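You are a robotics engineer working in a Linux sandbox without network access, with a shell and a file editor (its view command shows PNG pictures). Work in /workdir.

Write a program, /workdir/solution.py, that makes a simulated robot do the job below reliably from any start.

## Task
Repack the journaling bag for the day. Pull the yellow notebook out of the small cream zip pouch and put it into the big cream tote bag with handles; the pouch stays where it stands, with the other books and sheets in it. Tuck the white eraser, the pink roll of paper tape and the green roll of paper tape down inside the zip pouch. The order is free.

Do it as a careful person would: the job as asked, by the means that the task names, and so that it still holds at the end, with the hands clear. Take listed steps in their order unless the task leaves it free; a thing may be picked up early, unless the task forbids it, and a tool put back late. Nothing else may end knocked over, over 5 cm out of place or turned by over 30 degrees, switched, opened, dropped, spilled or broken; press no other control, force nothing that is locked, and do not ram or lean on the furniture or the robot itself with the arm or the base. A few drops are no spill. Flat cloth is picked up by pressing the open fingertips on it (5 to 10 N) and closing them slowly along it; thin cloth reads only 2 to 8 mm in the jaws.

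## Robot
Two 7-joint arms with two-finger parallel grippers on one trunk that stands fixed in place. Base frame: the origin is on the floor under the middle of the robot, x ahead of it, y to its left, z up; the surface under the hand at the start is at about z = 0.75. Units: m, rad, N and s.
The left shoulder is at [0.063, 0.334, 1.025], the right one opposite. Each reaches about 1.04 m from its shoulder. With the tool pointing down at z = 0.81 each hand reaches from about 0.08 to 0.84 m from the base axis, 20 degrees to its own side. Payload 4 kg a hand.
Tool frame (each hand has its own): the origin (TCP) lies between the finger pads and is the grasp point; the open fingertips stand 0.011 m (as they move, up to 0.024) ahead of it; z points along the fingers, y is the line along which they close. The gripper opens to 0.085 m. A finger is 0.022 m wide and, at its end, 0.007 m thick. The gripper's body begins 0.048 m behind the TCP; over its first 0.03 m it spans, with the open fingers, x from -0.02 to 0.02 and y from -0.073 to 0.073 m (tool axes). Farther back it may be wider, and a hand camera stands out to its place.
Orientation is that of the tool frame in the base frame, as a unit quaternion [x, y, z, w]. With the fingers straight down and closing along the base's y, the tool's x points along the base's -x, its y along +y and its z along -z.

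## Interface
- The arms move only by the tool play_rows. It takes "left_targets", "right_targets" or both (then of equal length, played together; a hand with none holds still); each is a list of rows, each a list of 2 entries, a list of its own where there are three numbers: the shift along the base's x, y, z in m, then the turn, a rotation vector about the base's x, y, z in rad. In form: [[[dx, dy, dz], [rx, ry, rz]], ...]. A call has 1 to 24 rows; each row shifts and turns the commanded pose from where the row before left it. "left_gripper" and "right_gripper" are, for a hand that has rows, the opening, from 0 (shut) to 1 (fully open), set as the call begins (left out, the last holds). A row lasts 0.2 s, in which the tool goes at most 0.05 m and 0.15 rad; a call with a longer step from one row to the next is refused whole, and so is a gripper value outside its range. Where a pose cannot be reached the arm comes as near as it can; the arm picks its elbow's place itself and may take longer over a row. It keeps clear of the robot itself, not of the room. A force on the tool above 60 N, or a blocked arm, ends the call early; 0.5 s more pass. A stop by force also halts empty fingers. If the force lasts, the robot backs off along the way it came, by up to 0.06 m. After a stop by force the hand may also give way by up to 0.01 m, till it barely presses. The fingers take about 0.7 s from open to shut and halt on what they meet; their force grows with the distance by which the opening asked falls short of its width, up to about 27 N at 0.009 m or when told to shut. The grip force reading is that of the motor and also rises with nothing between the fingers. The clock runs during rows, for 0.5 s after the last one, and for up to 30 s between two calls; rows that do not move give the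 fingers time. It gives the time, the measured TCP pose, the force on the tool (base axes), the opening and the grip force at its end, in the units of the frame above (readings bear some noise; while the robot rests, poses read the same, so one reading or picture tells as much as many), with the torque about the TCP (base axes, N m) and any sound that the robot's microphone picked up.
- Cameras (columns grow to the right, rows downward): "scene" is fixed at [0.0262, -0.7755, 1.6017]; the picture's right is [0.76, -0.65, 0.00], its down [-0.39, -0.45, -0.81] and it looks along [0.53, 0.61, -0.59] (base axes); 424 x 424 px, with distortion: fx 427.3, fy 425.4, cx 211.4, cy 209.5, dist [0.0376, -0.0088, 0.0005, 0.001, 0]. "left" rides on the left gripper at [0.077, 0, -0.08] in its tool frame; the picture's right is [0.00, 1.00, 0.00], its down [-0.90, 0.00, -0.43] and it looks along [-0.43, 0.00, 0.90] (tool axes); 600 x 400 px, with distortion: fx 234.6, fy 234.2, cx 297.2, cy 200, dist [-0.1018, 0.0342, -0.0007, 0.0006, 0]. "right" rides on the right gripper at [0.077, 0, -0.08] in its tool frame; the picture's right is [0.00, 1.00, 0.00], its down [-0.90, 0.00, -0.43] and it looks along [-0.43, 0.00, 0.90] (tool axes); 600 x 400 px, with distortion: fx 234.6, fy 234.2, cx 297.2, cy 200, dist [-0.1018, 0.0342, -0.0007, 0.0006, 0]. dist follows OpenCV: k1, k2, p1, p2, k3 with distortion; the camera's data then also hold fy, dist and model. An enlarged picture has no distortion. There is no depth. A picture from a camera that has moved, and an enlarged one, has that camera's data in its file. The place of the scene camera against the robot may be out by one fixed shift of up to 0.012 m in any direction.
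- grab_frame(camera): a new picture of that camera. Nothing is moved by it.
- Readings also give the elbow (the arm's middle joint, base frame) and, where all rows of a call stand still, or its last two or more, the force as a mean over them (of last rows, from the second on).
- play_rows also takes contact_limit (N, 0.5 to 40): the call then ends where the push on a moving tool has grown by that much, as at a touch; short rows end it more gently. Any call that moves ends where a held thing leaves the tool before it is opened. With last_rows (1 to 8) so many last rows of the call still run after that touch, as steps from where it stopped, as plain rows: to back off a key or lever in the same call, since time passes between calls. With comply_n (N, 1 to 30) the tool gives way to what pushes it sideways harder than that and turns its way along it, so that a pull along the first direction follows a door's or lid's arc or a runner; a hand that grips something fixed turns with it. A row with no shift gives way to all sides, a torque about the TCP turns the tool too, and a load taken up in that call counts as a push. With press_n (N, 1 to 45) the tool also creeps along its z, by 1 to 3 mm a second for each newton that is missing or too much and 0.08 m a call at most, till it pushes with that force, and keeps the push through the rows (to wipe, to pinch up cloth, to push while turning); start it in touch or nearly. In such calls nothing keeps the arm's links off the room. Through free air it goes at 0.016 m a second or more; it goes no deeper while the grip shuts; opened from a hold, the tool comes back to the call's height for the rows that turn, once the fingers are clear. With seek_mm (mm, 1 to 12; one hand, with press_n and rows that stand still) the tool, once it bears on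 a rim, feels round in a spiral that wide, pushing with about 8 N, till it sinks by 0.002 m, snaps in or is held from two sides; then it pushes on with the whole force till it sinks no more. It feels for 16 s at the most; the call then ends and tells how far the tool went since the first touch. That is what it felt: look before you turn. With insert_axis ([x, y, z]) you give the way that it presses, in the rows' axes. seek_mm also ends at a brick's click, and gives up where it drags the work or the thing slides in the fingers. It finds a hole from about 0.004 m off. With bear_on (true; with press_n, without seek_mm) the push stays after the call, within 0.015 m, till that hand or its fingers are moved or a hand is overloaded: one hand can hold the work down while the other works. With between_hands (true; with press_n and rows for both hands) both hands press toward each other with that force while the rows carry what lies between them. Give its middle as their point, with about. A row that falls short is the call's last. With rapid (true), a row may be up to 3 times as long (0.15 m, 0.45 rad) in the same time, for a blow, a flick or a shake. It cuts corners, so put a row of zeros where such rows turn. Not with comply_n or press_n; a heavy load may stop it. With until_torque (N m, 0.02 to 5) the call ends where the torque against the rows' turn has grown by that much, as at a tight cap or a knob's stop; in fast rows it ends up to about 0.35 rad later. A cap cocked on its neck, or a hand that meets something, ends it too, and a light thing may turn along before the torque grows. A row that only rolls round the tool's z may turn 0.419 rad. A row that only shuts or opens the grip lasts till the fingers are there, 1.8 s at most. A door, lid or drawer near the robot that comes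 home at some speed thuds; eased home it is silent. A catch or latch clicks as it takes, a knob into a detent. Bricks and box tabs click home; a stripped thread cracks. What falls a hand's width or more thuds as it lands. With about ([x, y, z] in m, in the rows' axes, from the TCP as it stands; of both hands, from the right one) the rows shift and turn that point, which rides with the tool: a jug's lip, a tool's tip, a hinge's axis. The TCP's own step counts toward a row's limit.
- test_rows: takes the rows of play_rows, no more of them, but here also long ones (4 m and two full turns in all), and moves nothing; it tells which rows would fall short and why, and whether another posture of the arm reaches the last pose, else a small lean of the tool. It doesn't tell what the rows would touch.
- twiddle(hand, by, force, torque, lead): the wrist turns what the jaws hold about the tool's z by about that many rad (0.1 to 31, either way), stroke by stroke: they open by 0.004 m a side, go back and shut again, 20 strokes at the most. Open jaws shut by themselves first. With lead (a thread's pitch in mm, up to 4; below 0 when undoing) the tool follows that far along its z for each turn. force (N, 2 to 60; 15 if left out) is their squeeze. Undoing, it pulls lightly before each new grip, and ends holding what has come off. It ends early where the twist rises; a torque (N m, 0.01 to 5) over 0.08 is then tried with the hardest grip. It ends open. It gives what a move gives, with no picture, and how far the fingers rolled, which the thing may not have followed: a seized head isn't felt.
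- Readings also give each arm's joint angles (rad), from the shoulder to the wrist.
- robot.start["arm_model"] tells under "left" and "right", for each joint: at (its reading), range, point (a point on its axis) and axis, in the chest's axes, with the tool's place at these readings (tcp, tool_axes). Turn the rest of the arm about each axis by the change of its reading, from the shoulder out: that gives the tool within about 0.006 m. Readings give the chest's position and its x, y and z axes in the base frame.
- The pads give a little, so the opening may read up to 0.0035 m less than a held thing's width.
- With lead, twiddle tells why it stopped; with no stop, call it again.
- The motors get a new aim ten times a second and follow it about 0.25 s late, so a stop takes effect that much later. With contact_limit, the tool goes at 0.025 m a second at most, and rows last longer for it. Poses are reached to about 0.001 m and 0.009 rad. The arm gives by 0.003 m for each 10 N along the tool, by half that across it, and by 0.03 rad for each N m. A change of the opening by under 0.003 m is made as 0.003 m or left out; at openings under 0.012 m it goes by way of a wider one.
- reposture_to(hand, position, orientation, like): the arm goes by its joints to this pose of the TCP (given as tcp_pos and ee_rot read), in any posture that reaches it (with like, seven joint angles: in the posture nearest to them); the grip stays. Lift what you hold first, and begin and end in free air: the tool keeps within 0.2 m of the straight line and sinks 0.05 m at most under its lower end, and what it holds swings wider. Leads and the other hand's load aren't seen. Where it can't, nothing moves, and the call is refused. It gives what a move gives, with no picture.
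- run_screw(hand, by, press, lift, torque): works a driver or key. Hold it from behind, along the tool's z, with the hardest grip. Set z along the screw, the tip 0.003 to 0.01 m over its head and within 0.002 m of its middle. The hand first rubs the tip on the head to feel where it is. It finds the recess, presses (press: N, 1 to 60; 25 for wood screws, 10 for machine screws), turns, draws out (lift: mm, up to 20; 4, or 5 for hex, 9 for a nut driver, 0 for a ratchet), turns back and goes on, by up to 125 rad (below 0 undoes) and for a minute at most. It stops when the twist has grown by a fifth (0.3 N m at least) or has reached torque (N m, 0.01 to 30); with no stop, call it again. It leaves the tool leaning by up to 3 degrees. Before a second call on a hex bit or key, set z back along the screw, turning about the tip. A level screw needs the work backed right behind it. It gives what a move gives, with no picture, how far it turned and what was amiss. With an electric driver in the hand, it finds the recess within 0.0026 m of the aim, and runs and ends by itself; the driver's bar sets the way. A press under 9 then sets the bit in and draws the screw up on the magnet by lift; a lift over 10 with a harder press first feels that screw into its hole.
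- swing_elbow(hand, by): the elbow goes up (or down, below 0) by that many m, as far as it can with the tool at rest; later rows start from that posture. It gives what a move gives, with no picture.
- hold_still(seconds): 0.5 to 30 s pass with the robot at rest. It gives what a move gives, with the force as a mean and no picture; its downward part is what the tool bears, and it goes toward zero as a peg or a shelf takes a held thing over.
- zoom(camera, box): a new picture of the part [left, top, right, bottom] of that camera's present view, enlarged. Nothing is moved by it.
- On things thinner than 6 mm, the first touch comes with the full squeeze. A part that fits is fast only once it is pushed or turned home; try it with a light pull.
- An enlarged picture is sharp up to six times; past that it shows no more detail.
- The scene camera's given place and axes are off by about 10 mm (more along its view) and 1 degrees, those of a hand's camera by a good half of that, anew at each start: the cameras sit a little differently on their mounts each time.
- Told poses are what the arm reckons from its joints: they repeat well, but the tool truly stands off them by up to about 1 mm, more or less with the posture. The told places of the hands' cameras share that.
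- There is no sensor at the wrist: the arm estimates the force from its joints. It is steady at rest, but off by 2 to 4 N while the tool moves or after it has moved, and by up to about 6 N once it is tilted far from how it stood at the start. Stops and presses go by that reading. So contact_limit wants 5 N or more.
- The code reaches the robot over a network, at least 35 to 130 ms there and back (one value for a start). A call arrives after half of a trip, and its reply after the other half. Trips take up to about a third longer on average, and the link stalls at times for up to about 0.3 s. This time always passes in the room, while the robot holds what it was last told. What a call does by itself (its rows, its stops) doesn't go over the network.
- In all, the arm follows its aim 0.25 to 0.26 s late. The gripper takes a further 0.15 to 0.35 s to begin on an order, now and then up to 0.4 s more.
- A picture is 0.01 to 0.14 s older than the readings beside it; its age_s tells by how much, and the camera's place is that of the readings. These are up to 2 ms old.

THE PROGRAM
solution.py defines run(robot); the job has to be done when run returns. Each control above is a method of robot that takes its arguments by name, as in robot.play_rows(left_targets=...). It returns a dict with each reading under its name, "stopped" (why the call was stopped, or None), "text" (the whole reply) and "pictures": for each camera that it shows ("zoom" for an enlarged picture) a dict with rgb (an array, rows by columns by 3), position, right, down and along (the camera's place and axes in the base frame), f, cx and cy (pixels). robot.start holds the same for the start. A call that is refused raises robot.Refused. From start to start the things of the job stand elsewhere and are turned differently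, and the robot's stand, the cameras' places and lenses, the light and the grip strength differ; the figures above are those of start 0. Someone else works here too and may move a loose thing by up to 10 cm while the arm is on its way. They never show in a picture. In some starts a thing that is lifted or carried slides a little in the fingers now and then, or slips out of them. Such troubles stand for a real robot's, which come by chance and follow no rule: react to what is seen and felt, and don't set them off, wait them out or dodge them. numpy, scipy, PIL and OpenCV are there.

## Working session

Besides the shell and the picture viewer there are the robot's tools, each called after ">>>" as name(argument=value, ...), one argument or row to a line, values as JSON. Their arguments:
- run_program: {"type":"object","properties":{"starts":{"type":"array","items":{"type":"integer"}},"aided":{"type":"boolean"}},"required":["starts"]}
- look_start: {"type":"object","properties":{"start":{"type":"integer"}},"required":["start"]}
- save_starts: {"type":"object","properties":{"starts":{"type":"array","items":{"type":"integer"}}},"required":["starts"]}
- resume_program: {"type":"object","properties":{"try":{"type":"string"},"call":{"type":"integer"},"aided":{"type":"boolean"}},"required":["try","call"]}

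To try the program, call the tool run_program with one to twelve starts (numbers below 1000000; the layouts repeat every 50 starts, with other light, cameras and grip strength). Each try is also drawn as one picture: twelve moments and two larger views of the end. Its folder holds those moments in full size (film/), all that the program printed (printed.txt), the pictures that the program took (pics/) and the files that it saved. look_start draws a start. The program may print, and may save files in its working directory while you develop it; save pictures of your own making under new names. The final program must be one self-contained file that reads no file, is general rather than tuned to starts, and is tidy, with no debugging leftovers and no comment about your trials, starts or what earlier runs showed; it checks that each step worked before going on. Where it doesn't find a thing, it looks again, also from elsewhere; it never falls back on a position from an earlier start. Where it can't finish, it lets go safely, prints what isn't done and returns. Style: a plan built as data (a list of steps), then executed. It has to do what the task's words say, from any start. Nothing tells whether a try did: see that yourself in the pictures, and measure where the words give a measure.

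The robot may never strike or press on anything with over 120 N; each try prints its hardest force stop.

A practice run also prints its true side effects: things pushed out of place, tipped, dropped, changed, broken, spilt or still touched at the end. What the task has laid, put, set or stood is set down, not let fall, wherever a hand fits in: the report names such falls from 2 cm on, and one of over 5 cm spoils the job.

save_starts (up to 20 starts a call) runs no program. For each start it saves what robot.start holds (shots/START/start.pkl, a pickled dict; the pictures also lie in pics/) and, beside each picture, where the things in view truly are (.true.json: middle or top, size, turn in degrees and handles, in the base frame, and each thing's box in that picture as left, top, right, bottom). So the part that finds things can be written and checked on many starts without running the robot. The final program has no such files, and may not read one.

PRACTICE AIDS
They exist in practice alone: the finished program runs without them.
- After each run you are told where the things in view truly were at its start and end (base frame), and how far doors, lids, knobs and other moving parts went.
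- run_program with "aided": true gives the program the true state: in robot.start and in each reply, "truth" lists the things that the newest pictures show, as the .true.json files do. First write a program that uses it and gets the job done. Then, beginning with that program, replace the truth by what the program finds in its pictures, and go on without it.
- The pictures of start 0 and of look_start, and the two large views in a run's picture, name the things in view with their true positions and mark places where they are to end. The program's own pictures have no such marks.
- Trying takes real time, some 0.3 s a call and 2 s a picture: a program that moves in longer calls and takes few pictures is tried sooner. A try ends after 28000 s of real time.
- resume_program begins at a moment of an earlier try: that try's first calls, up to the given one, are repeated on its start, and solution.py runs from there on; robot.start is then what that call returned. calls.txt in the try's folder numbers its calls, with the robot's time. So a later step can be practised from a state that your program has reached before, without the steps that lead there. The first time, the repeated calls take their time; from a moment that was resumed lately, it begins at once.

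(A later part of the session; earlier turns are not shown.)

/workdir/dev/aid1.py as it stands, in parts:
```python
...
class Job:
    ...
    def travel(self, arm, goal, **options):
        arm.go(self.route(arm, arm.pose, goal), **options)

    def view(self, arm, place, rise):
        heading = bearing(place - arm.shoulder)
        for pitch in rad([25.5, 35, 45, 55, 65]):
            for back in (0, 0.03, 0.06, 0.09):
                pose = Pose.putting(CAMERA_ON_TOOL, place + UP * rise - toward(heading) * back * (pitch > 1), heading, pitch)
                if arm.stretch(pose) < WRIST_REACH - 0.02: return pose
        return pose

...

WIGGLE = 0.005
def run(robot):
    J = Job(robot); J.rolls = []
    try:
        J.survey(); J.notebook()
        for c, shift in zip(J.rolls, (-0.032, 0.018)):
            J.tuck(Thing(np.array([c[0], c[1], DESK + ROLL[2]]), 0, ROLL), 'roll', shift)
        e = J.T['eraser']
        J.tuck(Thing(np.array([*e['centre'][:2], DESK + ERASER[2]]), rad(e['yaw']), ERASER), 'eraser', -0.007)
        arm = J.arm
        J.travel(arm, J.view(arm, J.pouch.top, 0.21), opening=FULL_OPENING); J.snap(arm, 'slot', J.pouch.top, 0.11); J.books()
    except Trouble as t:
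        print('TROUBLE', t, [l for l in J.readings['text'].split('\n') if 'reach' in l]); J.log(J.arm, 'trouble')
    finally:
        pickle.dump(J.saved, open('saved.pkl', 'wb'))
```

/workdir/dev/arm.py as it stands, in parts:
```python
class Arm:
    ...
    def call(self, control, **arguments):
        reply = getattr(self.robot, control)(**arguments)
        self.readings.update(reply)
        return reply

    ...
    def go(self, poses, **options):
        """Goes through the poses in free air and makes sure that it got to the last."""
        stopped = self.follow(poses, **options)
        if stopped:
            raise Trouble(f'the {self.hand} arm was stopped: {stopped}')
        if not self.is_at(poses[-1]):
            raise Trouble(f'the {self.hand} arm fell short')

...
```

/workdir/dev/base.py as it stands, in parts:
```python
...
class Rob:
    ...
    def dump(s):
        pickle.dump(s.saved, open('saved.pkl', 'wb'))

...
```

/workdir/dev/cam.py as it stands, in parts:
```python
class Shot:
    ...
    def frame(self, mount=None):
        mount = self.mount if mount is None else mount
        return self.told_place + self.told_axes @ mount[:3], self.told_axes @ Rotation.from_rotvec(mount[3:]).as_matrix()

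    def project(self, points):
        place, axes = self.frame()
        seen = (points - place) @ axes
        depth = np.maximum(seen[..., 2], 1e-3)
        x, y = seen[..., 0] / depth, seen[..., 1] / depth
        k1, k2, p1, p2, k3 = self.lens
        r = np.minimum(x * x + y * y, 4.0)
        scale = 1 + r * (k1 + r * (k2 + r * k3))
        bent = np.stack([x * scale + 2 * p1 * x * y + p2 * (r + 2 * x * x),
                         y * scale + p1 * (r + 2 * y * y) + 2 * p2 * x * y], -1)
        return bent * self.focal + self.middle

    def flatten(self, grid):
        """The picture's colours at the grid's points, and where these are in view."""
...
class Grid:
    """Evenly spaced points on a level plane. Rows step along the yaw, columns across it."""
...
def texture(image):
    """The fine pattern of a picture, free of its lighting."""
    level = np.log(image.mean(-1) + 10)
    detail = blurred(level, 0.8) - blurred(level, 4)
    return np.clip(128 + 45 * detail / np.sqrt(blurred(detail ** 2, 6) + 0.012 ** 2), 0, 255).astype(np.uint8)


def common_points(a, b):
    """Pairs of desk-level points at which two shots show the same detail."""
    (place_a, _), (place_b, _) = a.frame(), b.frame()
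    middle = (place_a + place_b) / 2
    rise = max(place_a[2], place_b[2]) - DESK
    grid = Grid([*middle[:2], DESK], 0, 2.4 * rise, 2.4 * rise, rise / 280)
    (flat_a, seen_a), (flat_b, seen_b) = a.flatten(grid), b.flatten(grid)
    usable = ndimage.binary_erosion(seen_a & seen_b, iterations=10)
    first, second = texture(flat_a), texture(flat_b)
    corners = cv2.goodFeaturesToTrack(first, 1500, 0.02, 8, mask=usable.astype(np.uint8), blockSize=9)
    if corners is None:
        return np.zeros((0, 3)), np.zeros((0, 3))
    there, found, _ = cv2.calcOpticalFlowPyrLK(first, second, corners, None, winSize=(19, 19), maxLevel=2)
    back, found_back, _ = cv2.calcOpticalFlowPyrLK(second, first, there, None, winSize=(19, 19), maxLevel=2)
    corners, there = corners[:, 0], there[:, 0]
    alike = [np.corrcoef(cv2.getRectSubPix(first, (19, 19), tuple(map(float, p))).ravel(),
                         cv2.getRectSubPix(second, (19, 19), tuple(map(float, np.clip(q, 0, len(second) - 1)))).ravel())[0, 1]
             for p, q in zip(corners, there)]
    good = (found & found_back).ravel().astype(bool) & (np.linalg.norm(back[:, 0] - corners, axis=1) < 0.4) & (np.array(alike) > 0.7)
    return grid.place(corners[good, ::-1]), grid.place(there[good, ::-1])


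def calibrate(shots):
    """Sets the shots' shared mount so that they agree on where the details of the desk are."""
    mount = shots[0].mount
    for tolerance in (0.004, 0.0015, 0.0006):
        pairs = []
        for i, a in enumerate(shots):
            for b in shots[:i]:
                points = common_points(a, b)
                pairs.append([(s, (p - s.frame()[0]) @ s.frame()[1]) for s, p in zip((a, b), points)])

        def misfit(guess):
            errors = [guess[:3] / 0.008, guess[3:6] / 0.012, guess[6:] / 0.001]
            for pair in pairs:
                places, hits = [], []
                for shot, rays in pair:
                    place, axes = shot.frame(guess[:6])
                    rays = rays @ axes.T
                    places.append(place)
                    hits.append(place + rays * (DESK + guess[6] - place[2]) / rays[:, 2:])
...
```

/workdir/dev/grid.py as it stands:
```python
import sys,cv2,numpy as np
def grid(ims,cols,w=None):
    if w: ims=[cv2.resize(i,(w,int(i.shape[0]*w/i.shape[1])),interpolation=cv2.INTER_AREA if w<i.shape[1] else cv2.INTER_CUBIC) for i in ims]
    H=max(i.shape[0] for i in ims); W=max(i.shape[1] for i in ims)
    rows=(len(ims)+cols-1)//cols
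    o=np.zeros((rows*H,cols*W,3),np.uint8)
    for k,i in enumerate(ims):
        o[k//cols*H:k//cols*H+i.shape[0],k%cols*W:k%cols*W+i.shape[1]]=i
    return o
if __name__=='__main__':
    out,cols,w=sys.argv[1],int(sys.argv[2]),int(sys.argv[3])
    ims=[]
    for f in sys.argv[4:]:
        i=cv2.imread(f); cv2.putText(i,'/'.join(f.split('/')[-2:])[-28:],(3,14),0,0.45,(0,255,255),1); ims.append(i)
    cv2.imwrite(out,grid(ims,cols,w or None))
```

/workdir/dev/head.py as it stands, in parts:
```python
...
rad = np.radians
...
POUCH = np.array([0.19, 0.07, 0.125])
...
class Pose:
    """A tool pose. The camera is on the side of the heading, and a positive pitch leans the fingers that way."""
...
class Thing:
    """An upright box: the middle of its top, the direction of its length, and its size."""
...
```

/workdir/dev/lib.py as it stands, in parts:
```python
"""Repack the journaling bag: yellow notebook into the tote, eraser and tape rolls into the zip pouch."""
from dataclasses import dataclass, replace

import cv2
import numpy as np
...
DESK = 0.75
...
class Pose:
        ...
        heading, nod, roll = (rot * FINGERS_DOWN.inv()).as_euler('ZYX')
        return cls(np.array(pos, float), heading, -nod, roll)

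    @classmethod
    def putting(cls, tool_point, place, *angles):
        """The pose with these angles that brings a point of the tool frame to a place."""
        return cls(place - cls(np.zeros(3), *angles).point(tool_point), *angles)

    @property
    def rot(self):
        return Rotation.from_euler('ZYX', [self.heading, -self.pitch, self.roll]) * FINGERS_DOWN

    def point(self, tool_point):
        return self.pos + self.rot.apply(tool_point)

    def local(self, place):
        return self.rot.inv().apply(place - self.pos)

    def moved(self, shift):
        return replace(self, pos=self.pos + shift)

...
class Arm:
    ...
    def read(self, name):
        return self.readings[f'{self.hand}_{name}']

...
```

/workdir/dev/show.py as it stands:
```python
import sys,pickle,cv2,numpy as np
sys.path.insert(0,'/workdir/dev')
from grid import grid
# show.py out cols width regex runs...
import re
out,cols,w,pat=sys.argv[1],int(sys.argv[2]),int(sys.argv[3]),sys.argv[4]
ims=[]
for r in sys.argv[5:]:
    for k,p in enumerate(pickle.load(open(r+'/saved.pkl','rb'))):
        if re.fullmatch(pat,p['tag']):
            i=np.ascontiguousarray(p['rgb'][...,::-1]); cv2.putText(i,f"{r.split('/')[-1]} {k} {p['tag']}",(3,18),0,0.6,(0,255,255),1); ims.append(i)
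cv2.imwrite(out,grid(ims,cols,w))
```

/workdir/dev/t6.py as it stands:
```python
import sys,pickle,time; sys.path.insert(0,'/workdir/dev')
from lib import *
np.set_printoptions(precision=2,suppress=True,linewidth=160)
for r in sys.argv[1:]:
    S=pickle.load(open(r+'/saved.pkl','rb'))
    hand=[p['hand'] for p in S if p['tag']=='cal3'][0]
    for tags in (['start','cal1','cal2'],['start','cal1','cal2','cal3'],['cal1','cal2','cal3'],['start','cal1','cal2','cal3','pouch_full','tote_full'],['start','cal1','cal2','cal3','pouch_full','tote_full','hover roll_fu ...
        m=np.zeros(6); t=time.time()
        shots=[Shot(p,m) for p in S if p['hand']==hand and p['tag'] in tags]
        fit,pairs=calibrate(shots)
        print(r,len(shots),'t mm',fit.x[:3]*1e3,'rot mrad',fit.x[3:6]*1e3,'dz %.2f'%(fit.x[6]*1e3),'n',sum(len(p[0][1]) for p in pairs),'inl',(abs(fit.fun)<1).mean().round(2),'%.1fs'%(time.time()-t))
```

View /workdir/v/a.png

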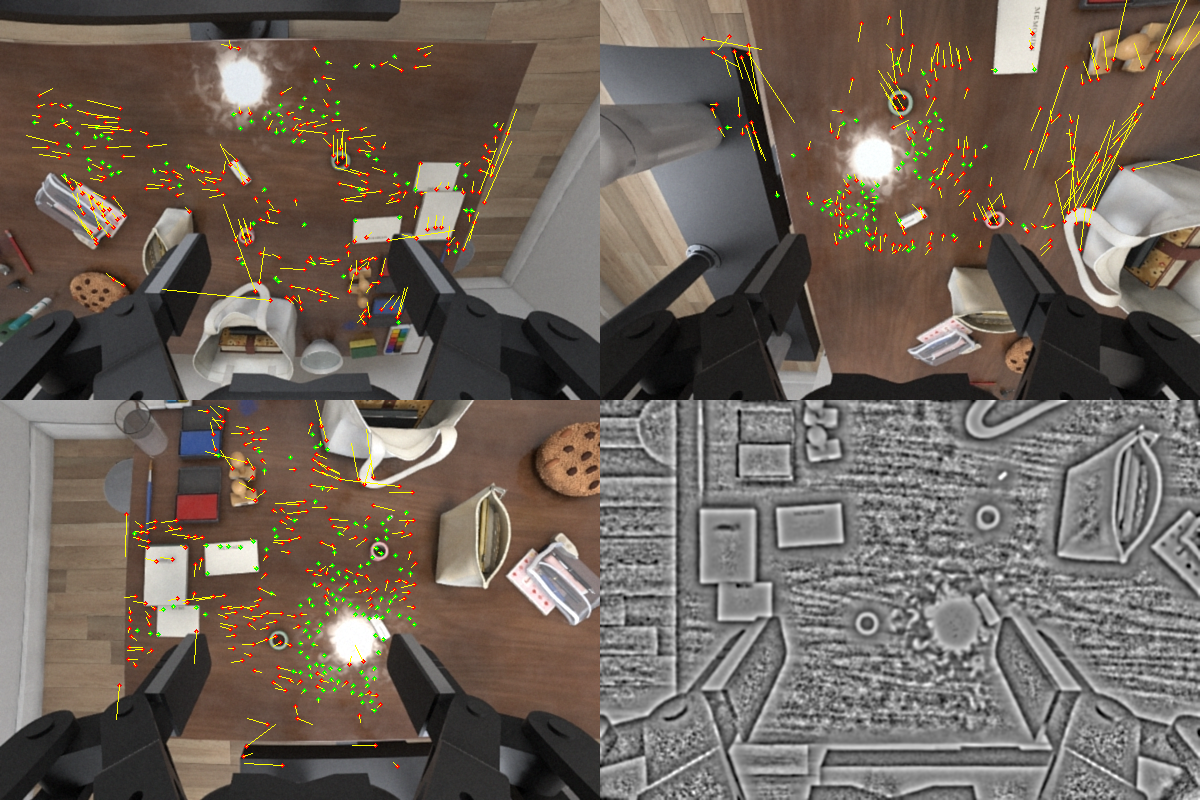

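```bash
cd /workdir; python3 - <<'EOF'
s=open('dev/cam.py').read()
a=s.index('def common_points')
s=s[:a]+'''def common_points(a, b):
    """Desk-level points at which two shots show the same detail, and how well each pair is fixed along x and y."""
    rise = max(a.place[2], b.place[2]) - DESK
    grid = Grid([*(a.place + b.place)[:2] / 2, DESK], 0, 2.4 * rise, 2.4 * rise, rise / 280)
    (flat_a, seen_a), (flat_b, seen_b) = a.flatten(grid), b.flatten(grid)
    usable = ndimage.binary_erosion(seen_a & seen_b, iterations=10)
    first, second = texture(flat_a), texture(flat_b)
    corners = cv2.goodFeaturesToTrack(first, 1200, 0.02, 9, mask=usable.astype(np.uint8), blockSize=9)
    if corners is None:
        return np.zeros((0, 3)), np.zeros((0, 3)), np.zeros((0, 2, 2))
    there, found, _ = cv2.calcOpticalFlowPyrLK(first, second, corners, None, winSize=(21, 21), maxLevel=2)
    corners, there = corners[:, 0, ::-1], there[:, 0, ::-1]
    window = np.mgrid[-10:11, -10:11][:, None]
    patches = [ndimage.map_coordinates(image - 128.0, at.T[..., None, None] + window, order=1)
               for image, at in ((first, corners), (second, there))]
    alike = (patches[0] * patches[1]).sum((1, 2)) / (np.prod([np.linalg.norm(p, axis=(1, 2)) for p in patches], 0) + 1)
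    slopes = [np.stack(np.gradient(p, axis=(1, 2)), -1) for p in patches]
    shared = np.einsum('nrci,nrcj->nij', *slopes)
    strength, ways = np.linalg.eigh(shared + shared.transpose(0, 2, 1))
    weights = np.clip(strength / (strength[:, 1:] + 1), 0, 1)[..., None] * ways.transpose(0, 2, 1)
    good = (found.ravel() > 0) & (alike > 0.65)
    return grid.place(corners[good]), grid.place(there[good]), weights[good]


def calibrate(shots):
    """Sets the shots' shared mount so that they agree on where the details of the desk are."""
    mount = shots[0].mount
    for tolerances in ((0.004, 0.0015), (0.0008, 0.0004)):
        pairs = []
        for a, b in combinations(shots, 2):
            *points, weights = common_points(a, b)
            pairs.append((weights, [(s, (p - s.place) @ s.frame()[1]) for s, p in zip((a, b), points)]))

        def misfit(guess, tolerance):
            errors = [guess / [0.008, 0.008, 0.008, 0.012, 0.012, 0.012]]
            for weights, sightings in pairs:
                hits = []
                for shot, rays in sightings:
                    place, axes = shot.frame(guess)
                    rays = rays @ axes.T
                    hits.append(place[:2] + rays[:, :2] * (DESK - place[2]) / rays[:, 2:])
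                errors.append(np.einsum('nij,nj->ni', weights, hits[0] - hits[1]).ravel() / tolerance)
            return np.concatenate(errors)

        for tolerance in tolerances:
            fit = least_squares(misfit, mount, loss='cauchy', x_scale=1e-3, args=(tolerance,))
            mount[:] = fit.x
    return fit
'''
s=s.replace('''    def project(self, points):''','''    @property
    def place(self):
        return self.frame()[0]

    def project(self, points):''')
open('dev/cam.py','w').write(s)
h=open('dev/head.py').read().replace('from dataclasses import dataclass, replace\n','from dataclasses import dataclass, replace\nfrom itertools import combinations\n'); open('dev/head.py','w').write(h)
t=open('dev/t6.py').read().replace('fit,pairs=','fit=').replace(",'dz %.2f'%(fit.x[6]*1e3),'n',sum(len(p[0][1]) for p in pairs)",",len(fit.fun)//2").replace(",['start','cal1','cal2','cal3','pouch_full','tote_full','hover roll_full','over roll_full']",",['cal2','cal3','pouch_full','hover roll_full','over roll_full']")
open('dev/t6.py','w').write(t)
EOF
cat dev/head.py dev/arm.py dev/cam.py > dev/lib.py; python3 dev/t6.py runs/018_start0 runs/018_start11 runs/018_start4 runs/018_start35
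```

```text
runs/018_start0 3 t mm [ 5.94 -3.01 -0.8 ] rot mrad [  9.45  -2.84 -10.27] 1489 inl 0.59 3.3s
runs/018_start0 4 t mm [ 6.07 -3.3  -0.95] rot mrad [  8.94  -2.85 -10.68] 2868 inl 0.62 5.0s
runs/018_start0 3 t mm [ 5.85 -3.26 -1.05] rot mrad [ 9.02 -2.57 -9.78] 1491 inl 0.62 2.8s
runs/018_start0 6 t mm [ 6.15 -3.4  -1.84] rot mrad [  8.86  -2.98 -10.08] 4138 inl 0.6 13.1s
runs/018_start0 7 t mm [ 5.83 -3.53 -3.26] rot mrad [ 8.46 -2.97 -9.47] 3165 inl 0.6 16.8s
runs/018_start11 3 t mm [ 2.84 -3.2  -2.59] rot mrad [ 9.7  -1.16 -6.68] 1479 inl 0.72 2.4s
runs/018_start11 4 t mm [ 3.07 -3.15 -2.72] rot mrad [ 9.75 -1.35 -7.01] 3014 inl 0.72 4.4s
runs/018_start11 3 t mm [ 3.1  -3.04 -3.17] rot mrad [10.05 -1.21 -7.65] 1522 inl 0.71 2.5s
runs/018_start11 6 t mm [ 2.82 -3.34 -1.7 ] rot mrad [ 9.22 -0.91 -7.66] 4379 inl 0.7 12.0s
runs/018_start11 7 t mm [ 2.25 -3.48 -2.42] rot mrad [ 9.21  0.28 -9.21] 4468 inl 0.62 15.8s
runs/018_start4 3 t mm [0.1  9.82 6.26] rot mrad [-3.14 -2.75  0.35] 1213 inl 0.53 3.2s
runs/018_start4 4 t mm [-0.62 10.14  4.6 ] rot mrad [-2.54 -2.17  0.78] 2393 inl 0.52 4.6s
runs/018_start4 3 t mm [-0.3  10.77  4.19] rot mrad [-1.64 -2.92  0.26] 1221 inl 0.56 2.2s
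runs/018_start4 6 t mm [-0.38  9.76  6.1 ] rot mrad [-3.05 -2.67  2.03] 3153 inl 0.5 10.7s
runs/018_start4 5 t mm [-0.38 10.93  7.46] rot mrad [-1.49 -3.28  1.8 ] 1407 inl 0.53 8.0s
runs/018_start35 3 t mm [0.59 2.33 4.75] rot mrad [-10.01  -6.77  -1.45] 1554 inl 0.61 3.1s
runs/018_start35 4 t mm [0.55 2.14 4.34] rot mrad [-10.26  -6.61  -1.86] 3166 inl 0.6 6.1s
runs/018_start35 3 t mm [0.63 2.01 4.46] rot mrad [-10.56  -6.73  -1.87] 1728 inl 0.58 3.1s
runs/018_start35 6 t mm [0.45 2.46 4.77] rot mrad [-9.85 -6.66 -1.16] 4375 inl 0.61 13.5s
runs/018_start35 5 t mm [0.27 2.8  5.09] rot mrad [-9.25 -6.21 -1.66] 2064 inl 0.63 9.6s
```

```bash
cd /workdir; python3 dev/show.py v/a.png 4 400 '(hover|held|over) (roll|eraser)' runs/018_start0 runs/018_start11; python3 dev/show.py v/b.png 4 400 'tote|tote after|book lifted|book over' runs/018_start0 runs/018_start11 runs/018_start4
```

```text
(no output)
```

View /workdir/v/a.png

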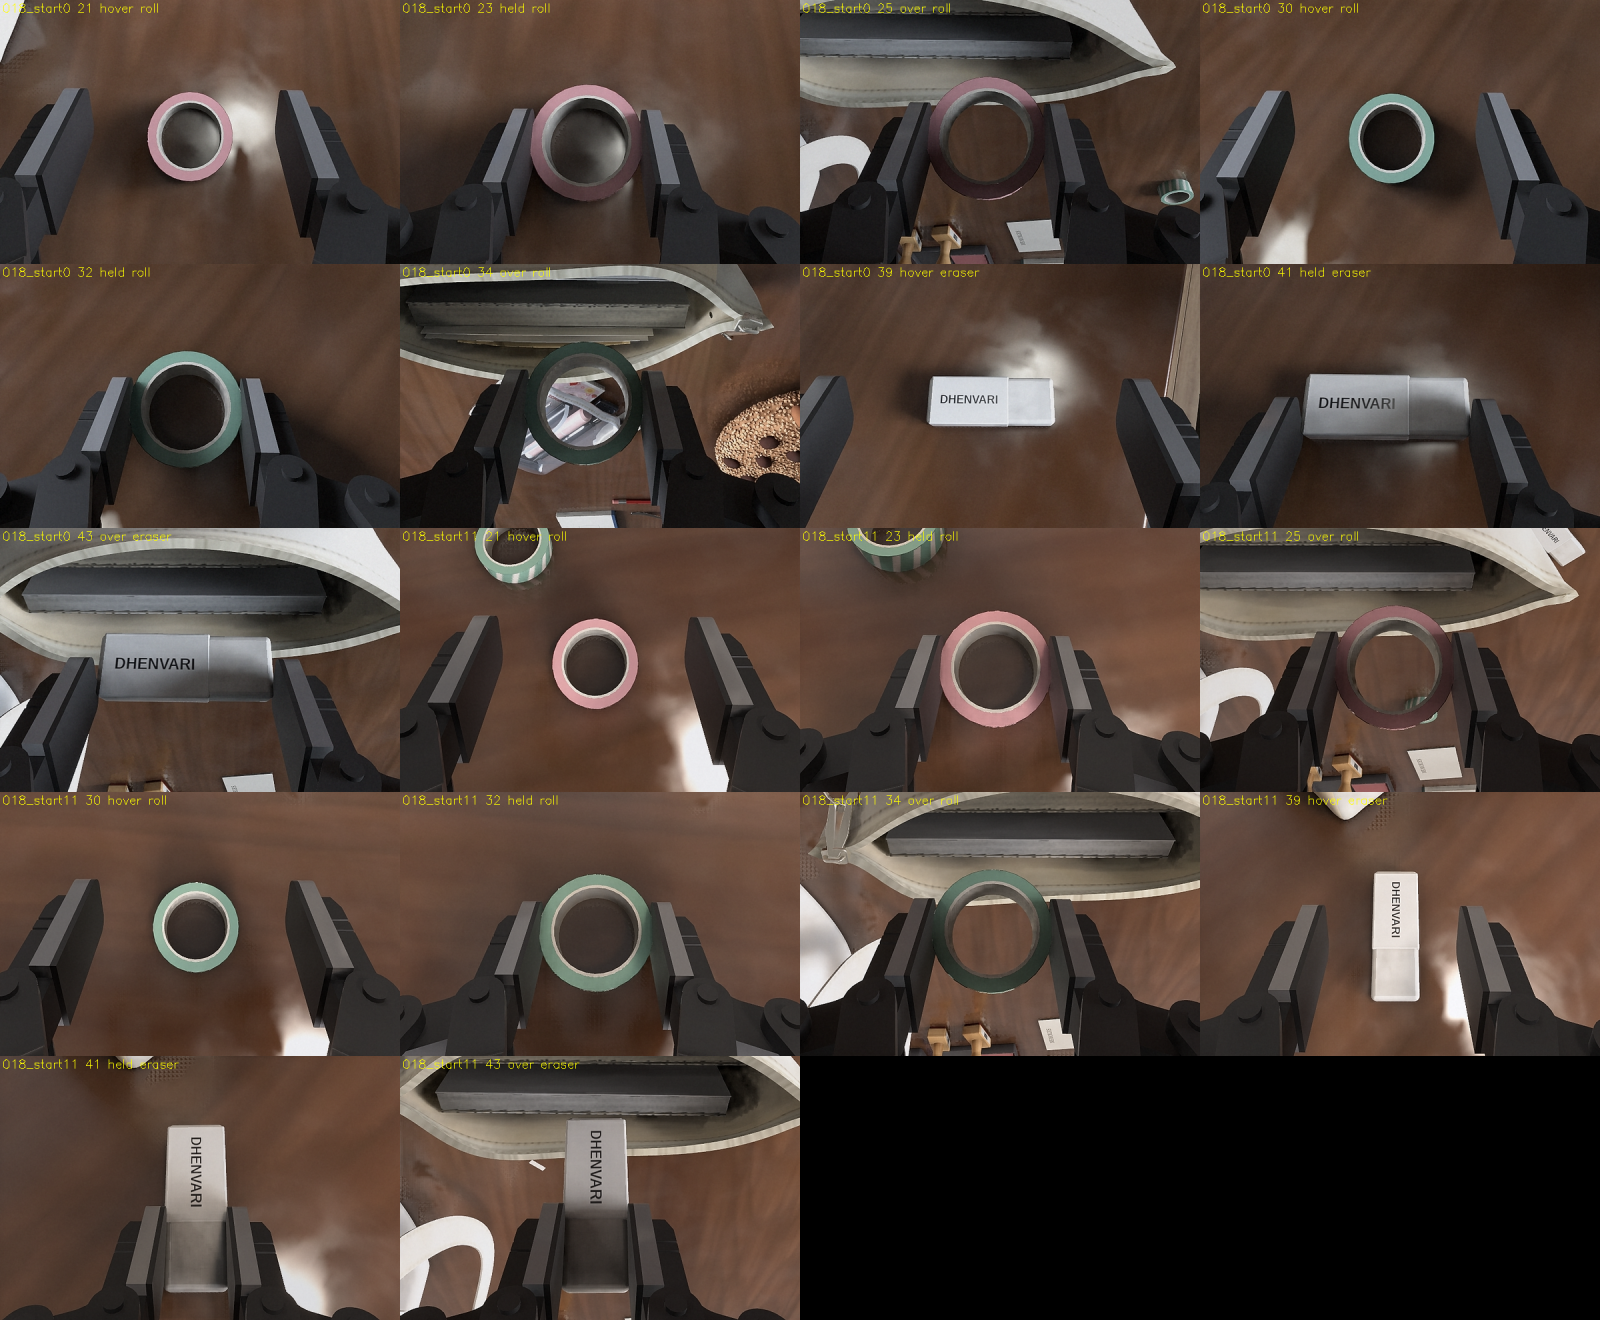

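View /workdir/v/b.png

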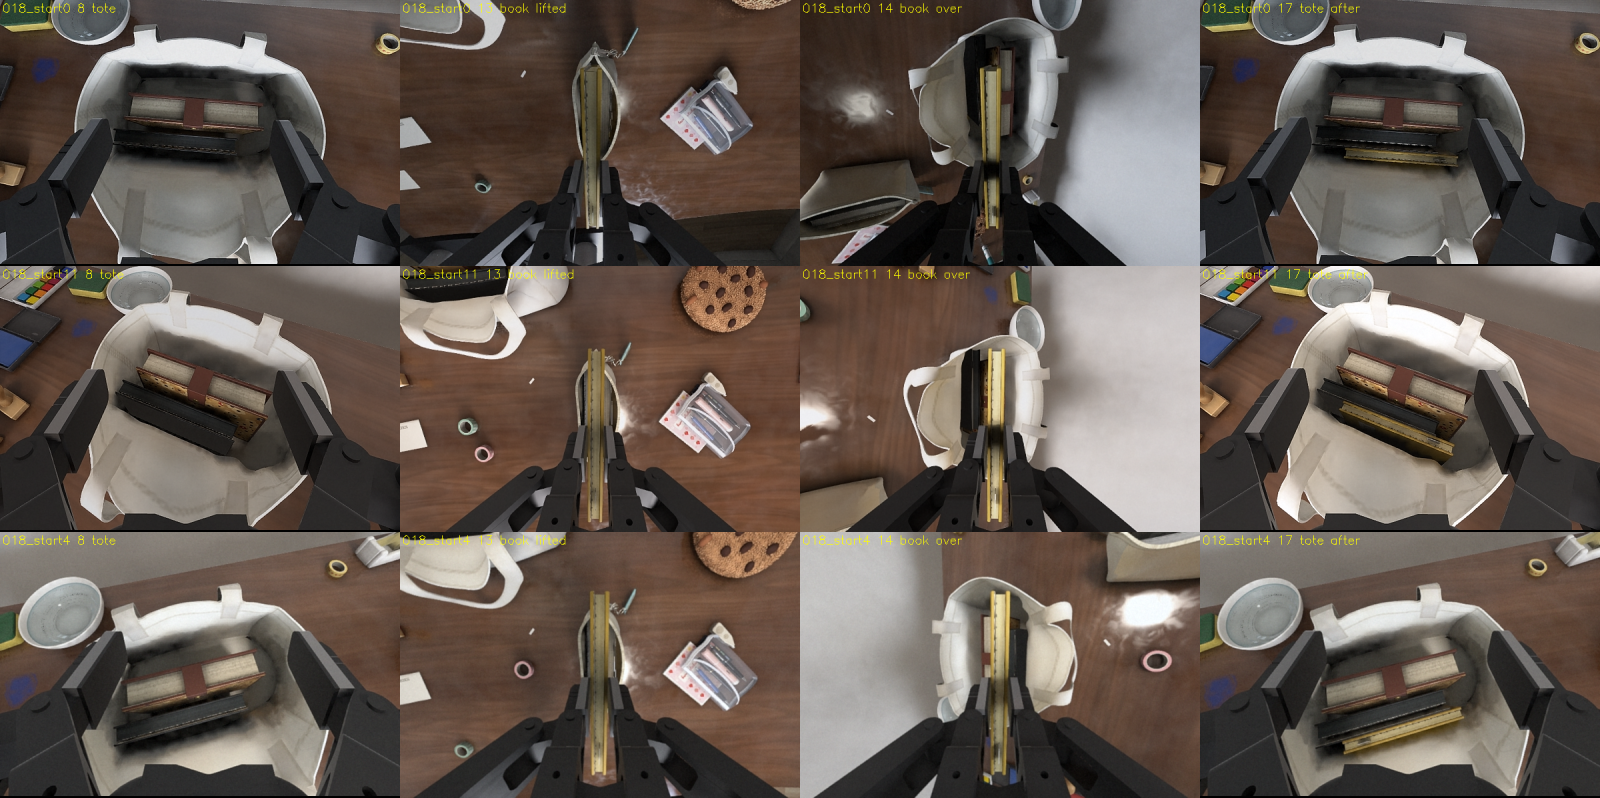

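```bash
cd /workdir; python3 - <<'EOF'
s=open('dev/aid1.py').read()
a=s.index("WIGGLE = 0.005")
s=s[:a]+'''
def run(robot):
    J = Job(robot); J.rolls = []
    def snap(arm, *a):
        arm.call('hold_still', seconds=0.5); J.snap(arm, *a)
        for t in J.seen:
            if 'washi' in t['name'] and t['centre'][0] < 1.0 and all(np.linalg.norm(np.subtract(t['centre'], r)) > 0.02 for r in J.rolls): J.rolls.append(np.array(t['centre']))
    try:
        for arm in J.arms:
            side = np.sign(arm.read('joint angles')[6]); y = 0.32 * arm.side
            arm.go([Pose(np.array([0.45, y, 1.12]), side * np.pi / 2)]); snap(arm, 'cal1')
            arm.go([Pose(np.array([0.50, y, 1.2]), 0, rad(28))]); snap(arm, 'cal2')
            arm.go([Pose(np.array([0.66, 0.26 * arm.side, 1.17]), -arm.side * 0.2, rad(48))]); snap(arm, 'cal3')
            arm.go([Pose(np.array([0.35, 0.48 * arm.side, 1.2]), arm.side * 0.4, rad(15))])
        p = np.array(J.T['canvas zip pouch']['centre']); t = np.array(J.T['canvas tote bag']['centre'])
        J.pouch = Thing(np.array([p[0], p[1], 0.88]), rad(-7.6), POUCH)
        J.tote = Thing(np.array([t[0] - 0.04, t[1], 0.96]), np.pi / 2, np.array([0.28, 0.27, 0.2]))
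        arm = min(J.arms, key=lambda a: np.linalg.norm(a.shoulder - (t + p) / 2))
        look = np.array([t[0] - 0.07, t[1], 0.88])
        J.travel(arm, J.view(arm, look, 0.32)); snap(arm, 'tote', look + [0.06, 0, 0], 0.15)
        J.travel(arm, J.view(arm, J.pouch.top, 0.21)); snap(arm, 'pouch', J.pouch.top, 0.11)
        for c in J.rolls + [np.array(J.T['eraser']['centre'])]:
            if not 0.2 < np.linalg.norm((c - arm.shoulder)[:2]) < 0.85: continue
            J.travel(arm, J.view(arm, c, 0.36)); snap(arm, 'above')
    except Trouble as t:
        print('TROUBLE', t, [l for l in J.readings['text'].split('\\n') if 'reach' in l])
    finally:
        pickle.dump(J.saved, open('saved.pkl', 'wb'))
'''
open('dev/aid2.py','w').write(s)
EOF
cat dev/head.py dev/arm.py dev/aid2.py > solution.py
```

```text
(no output)
```

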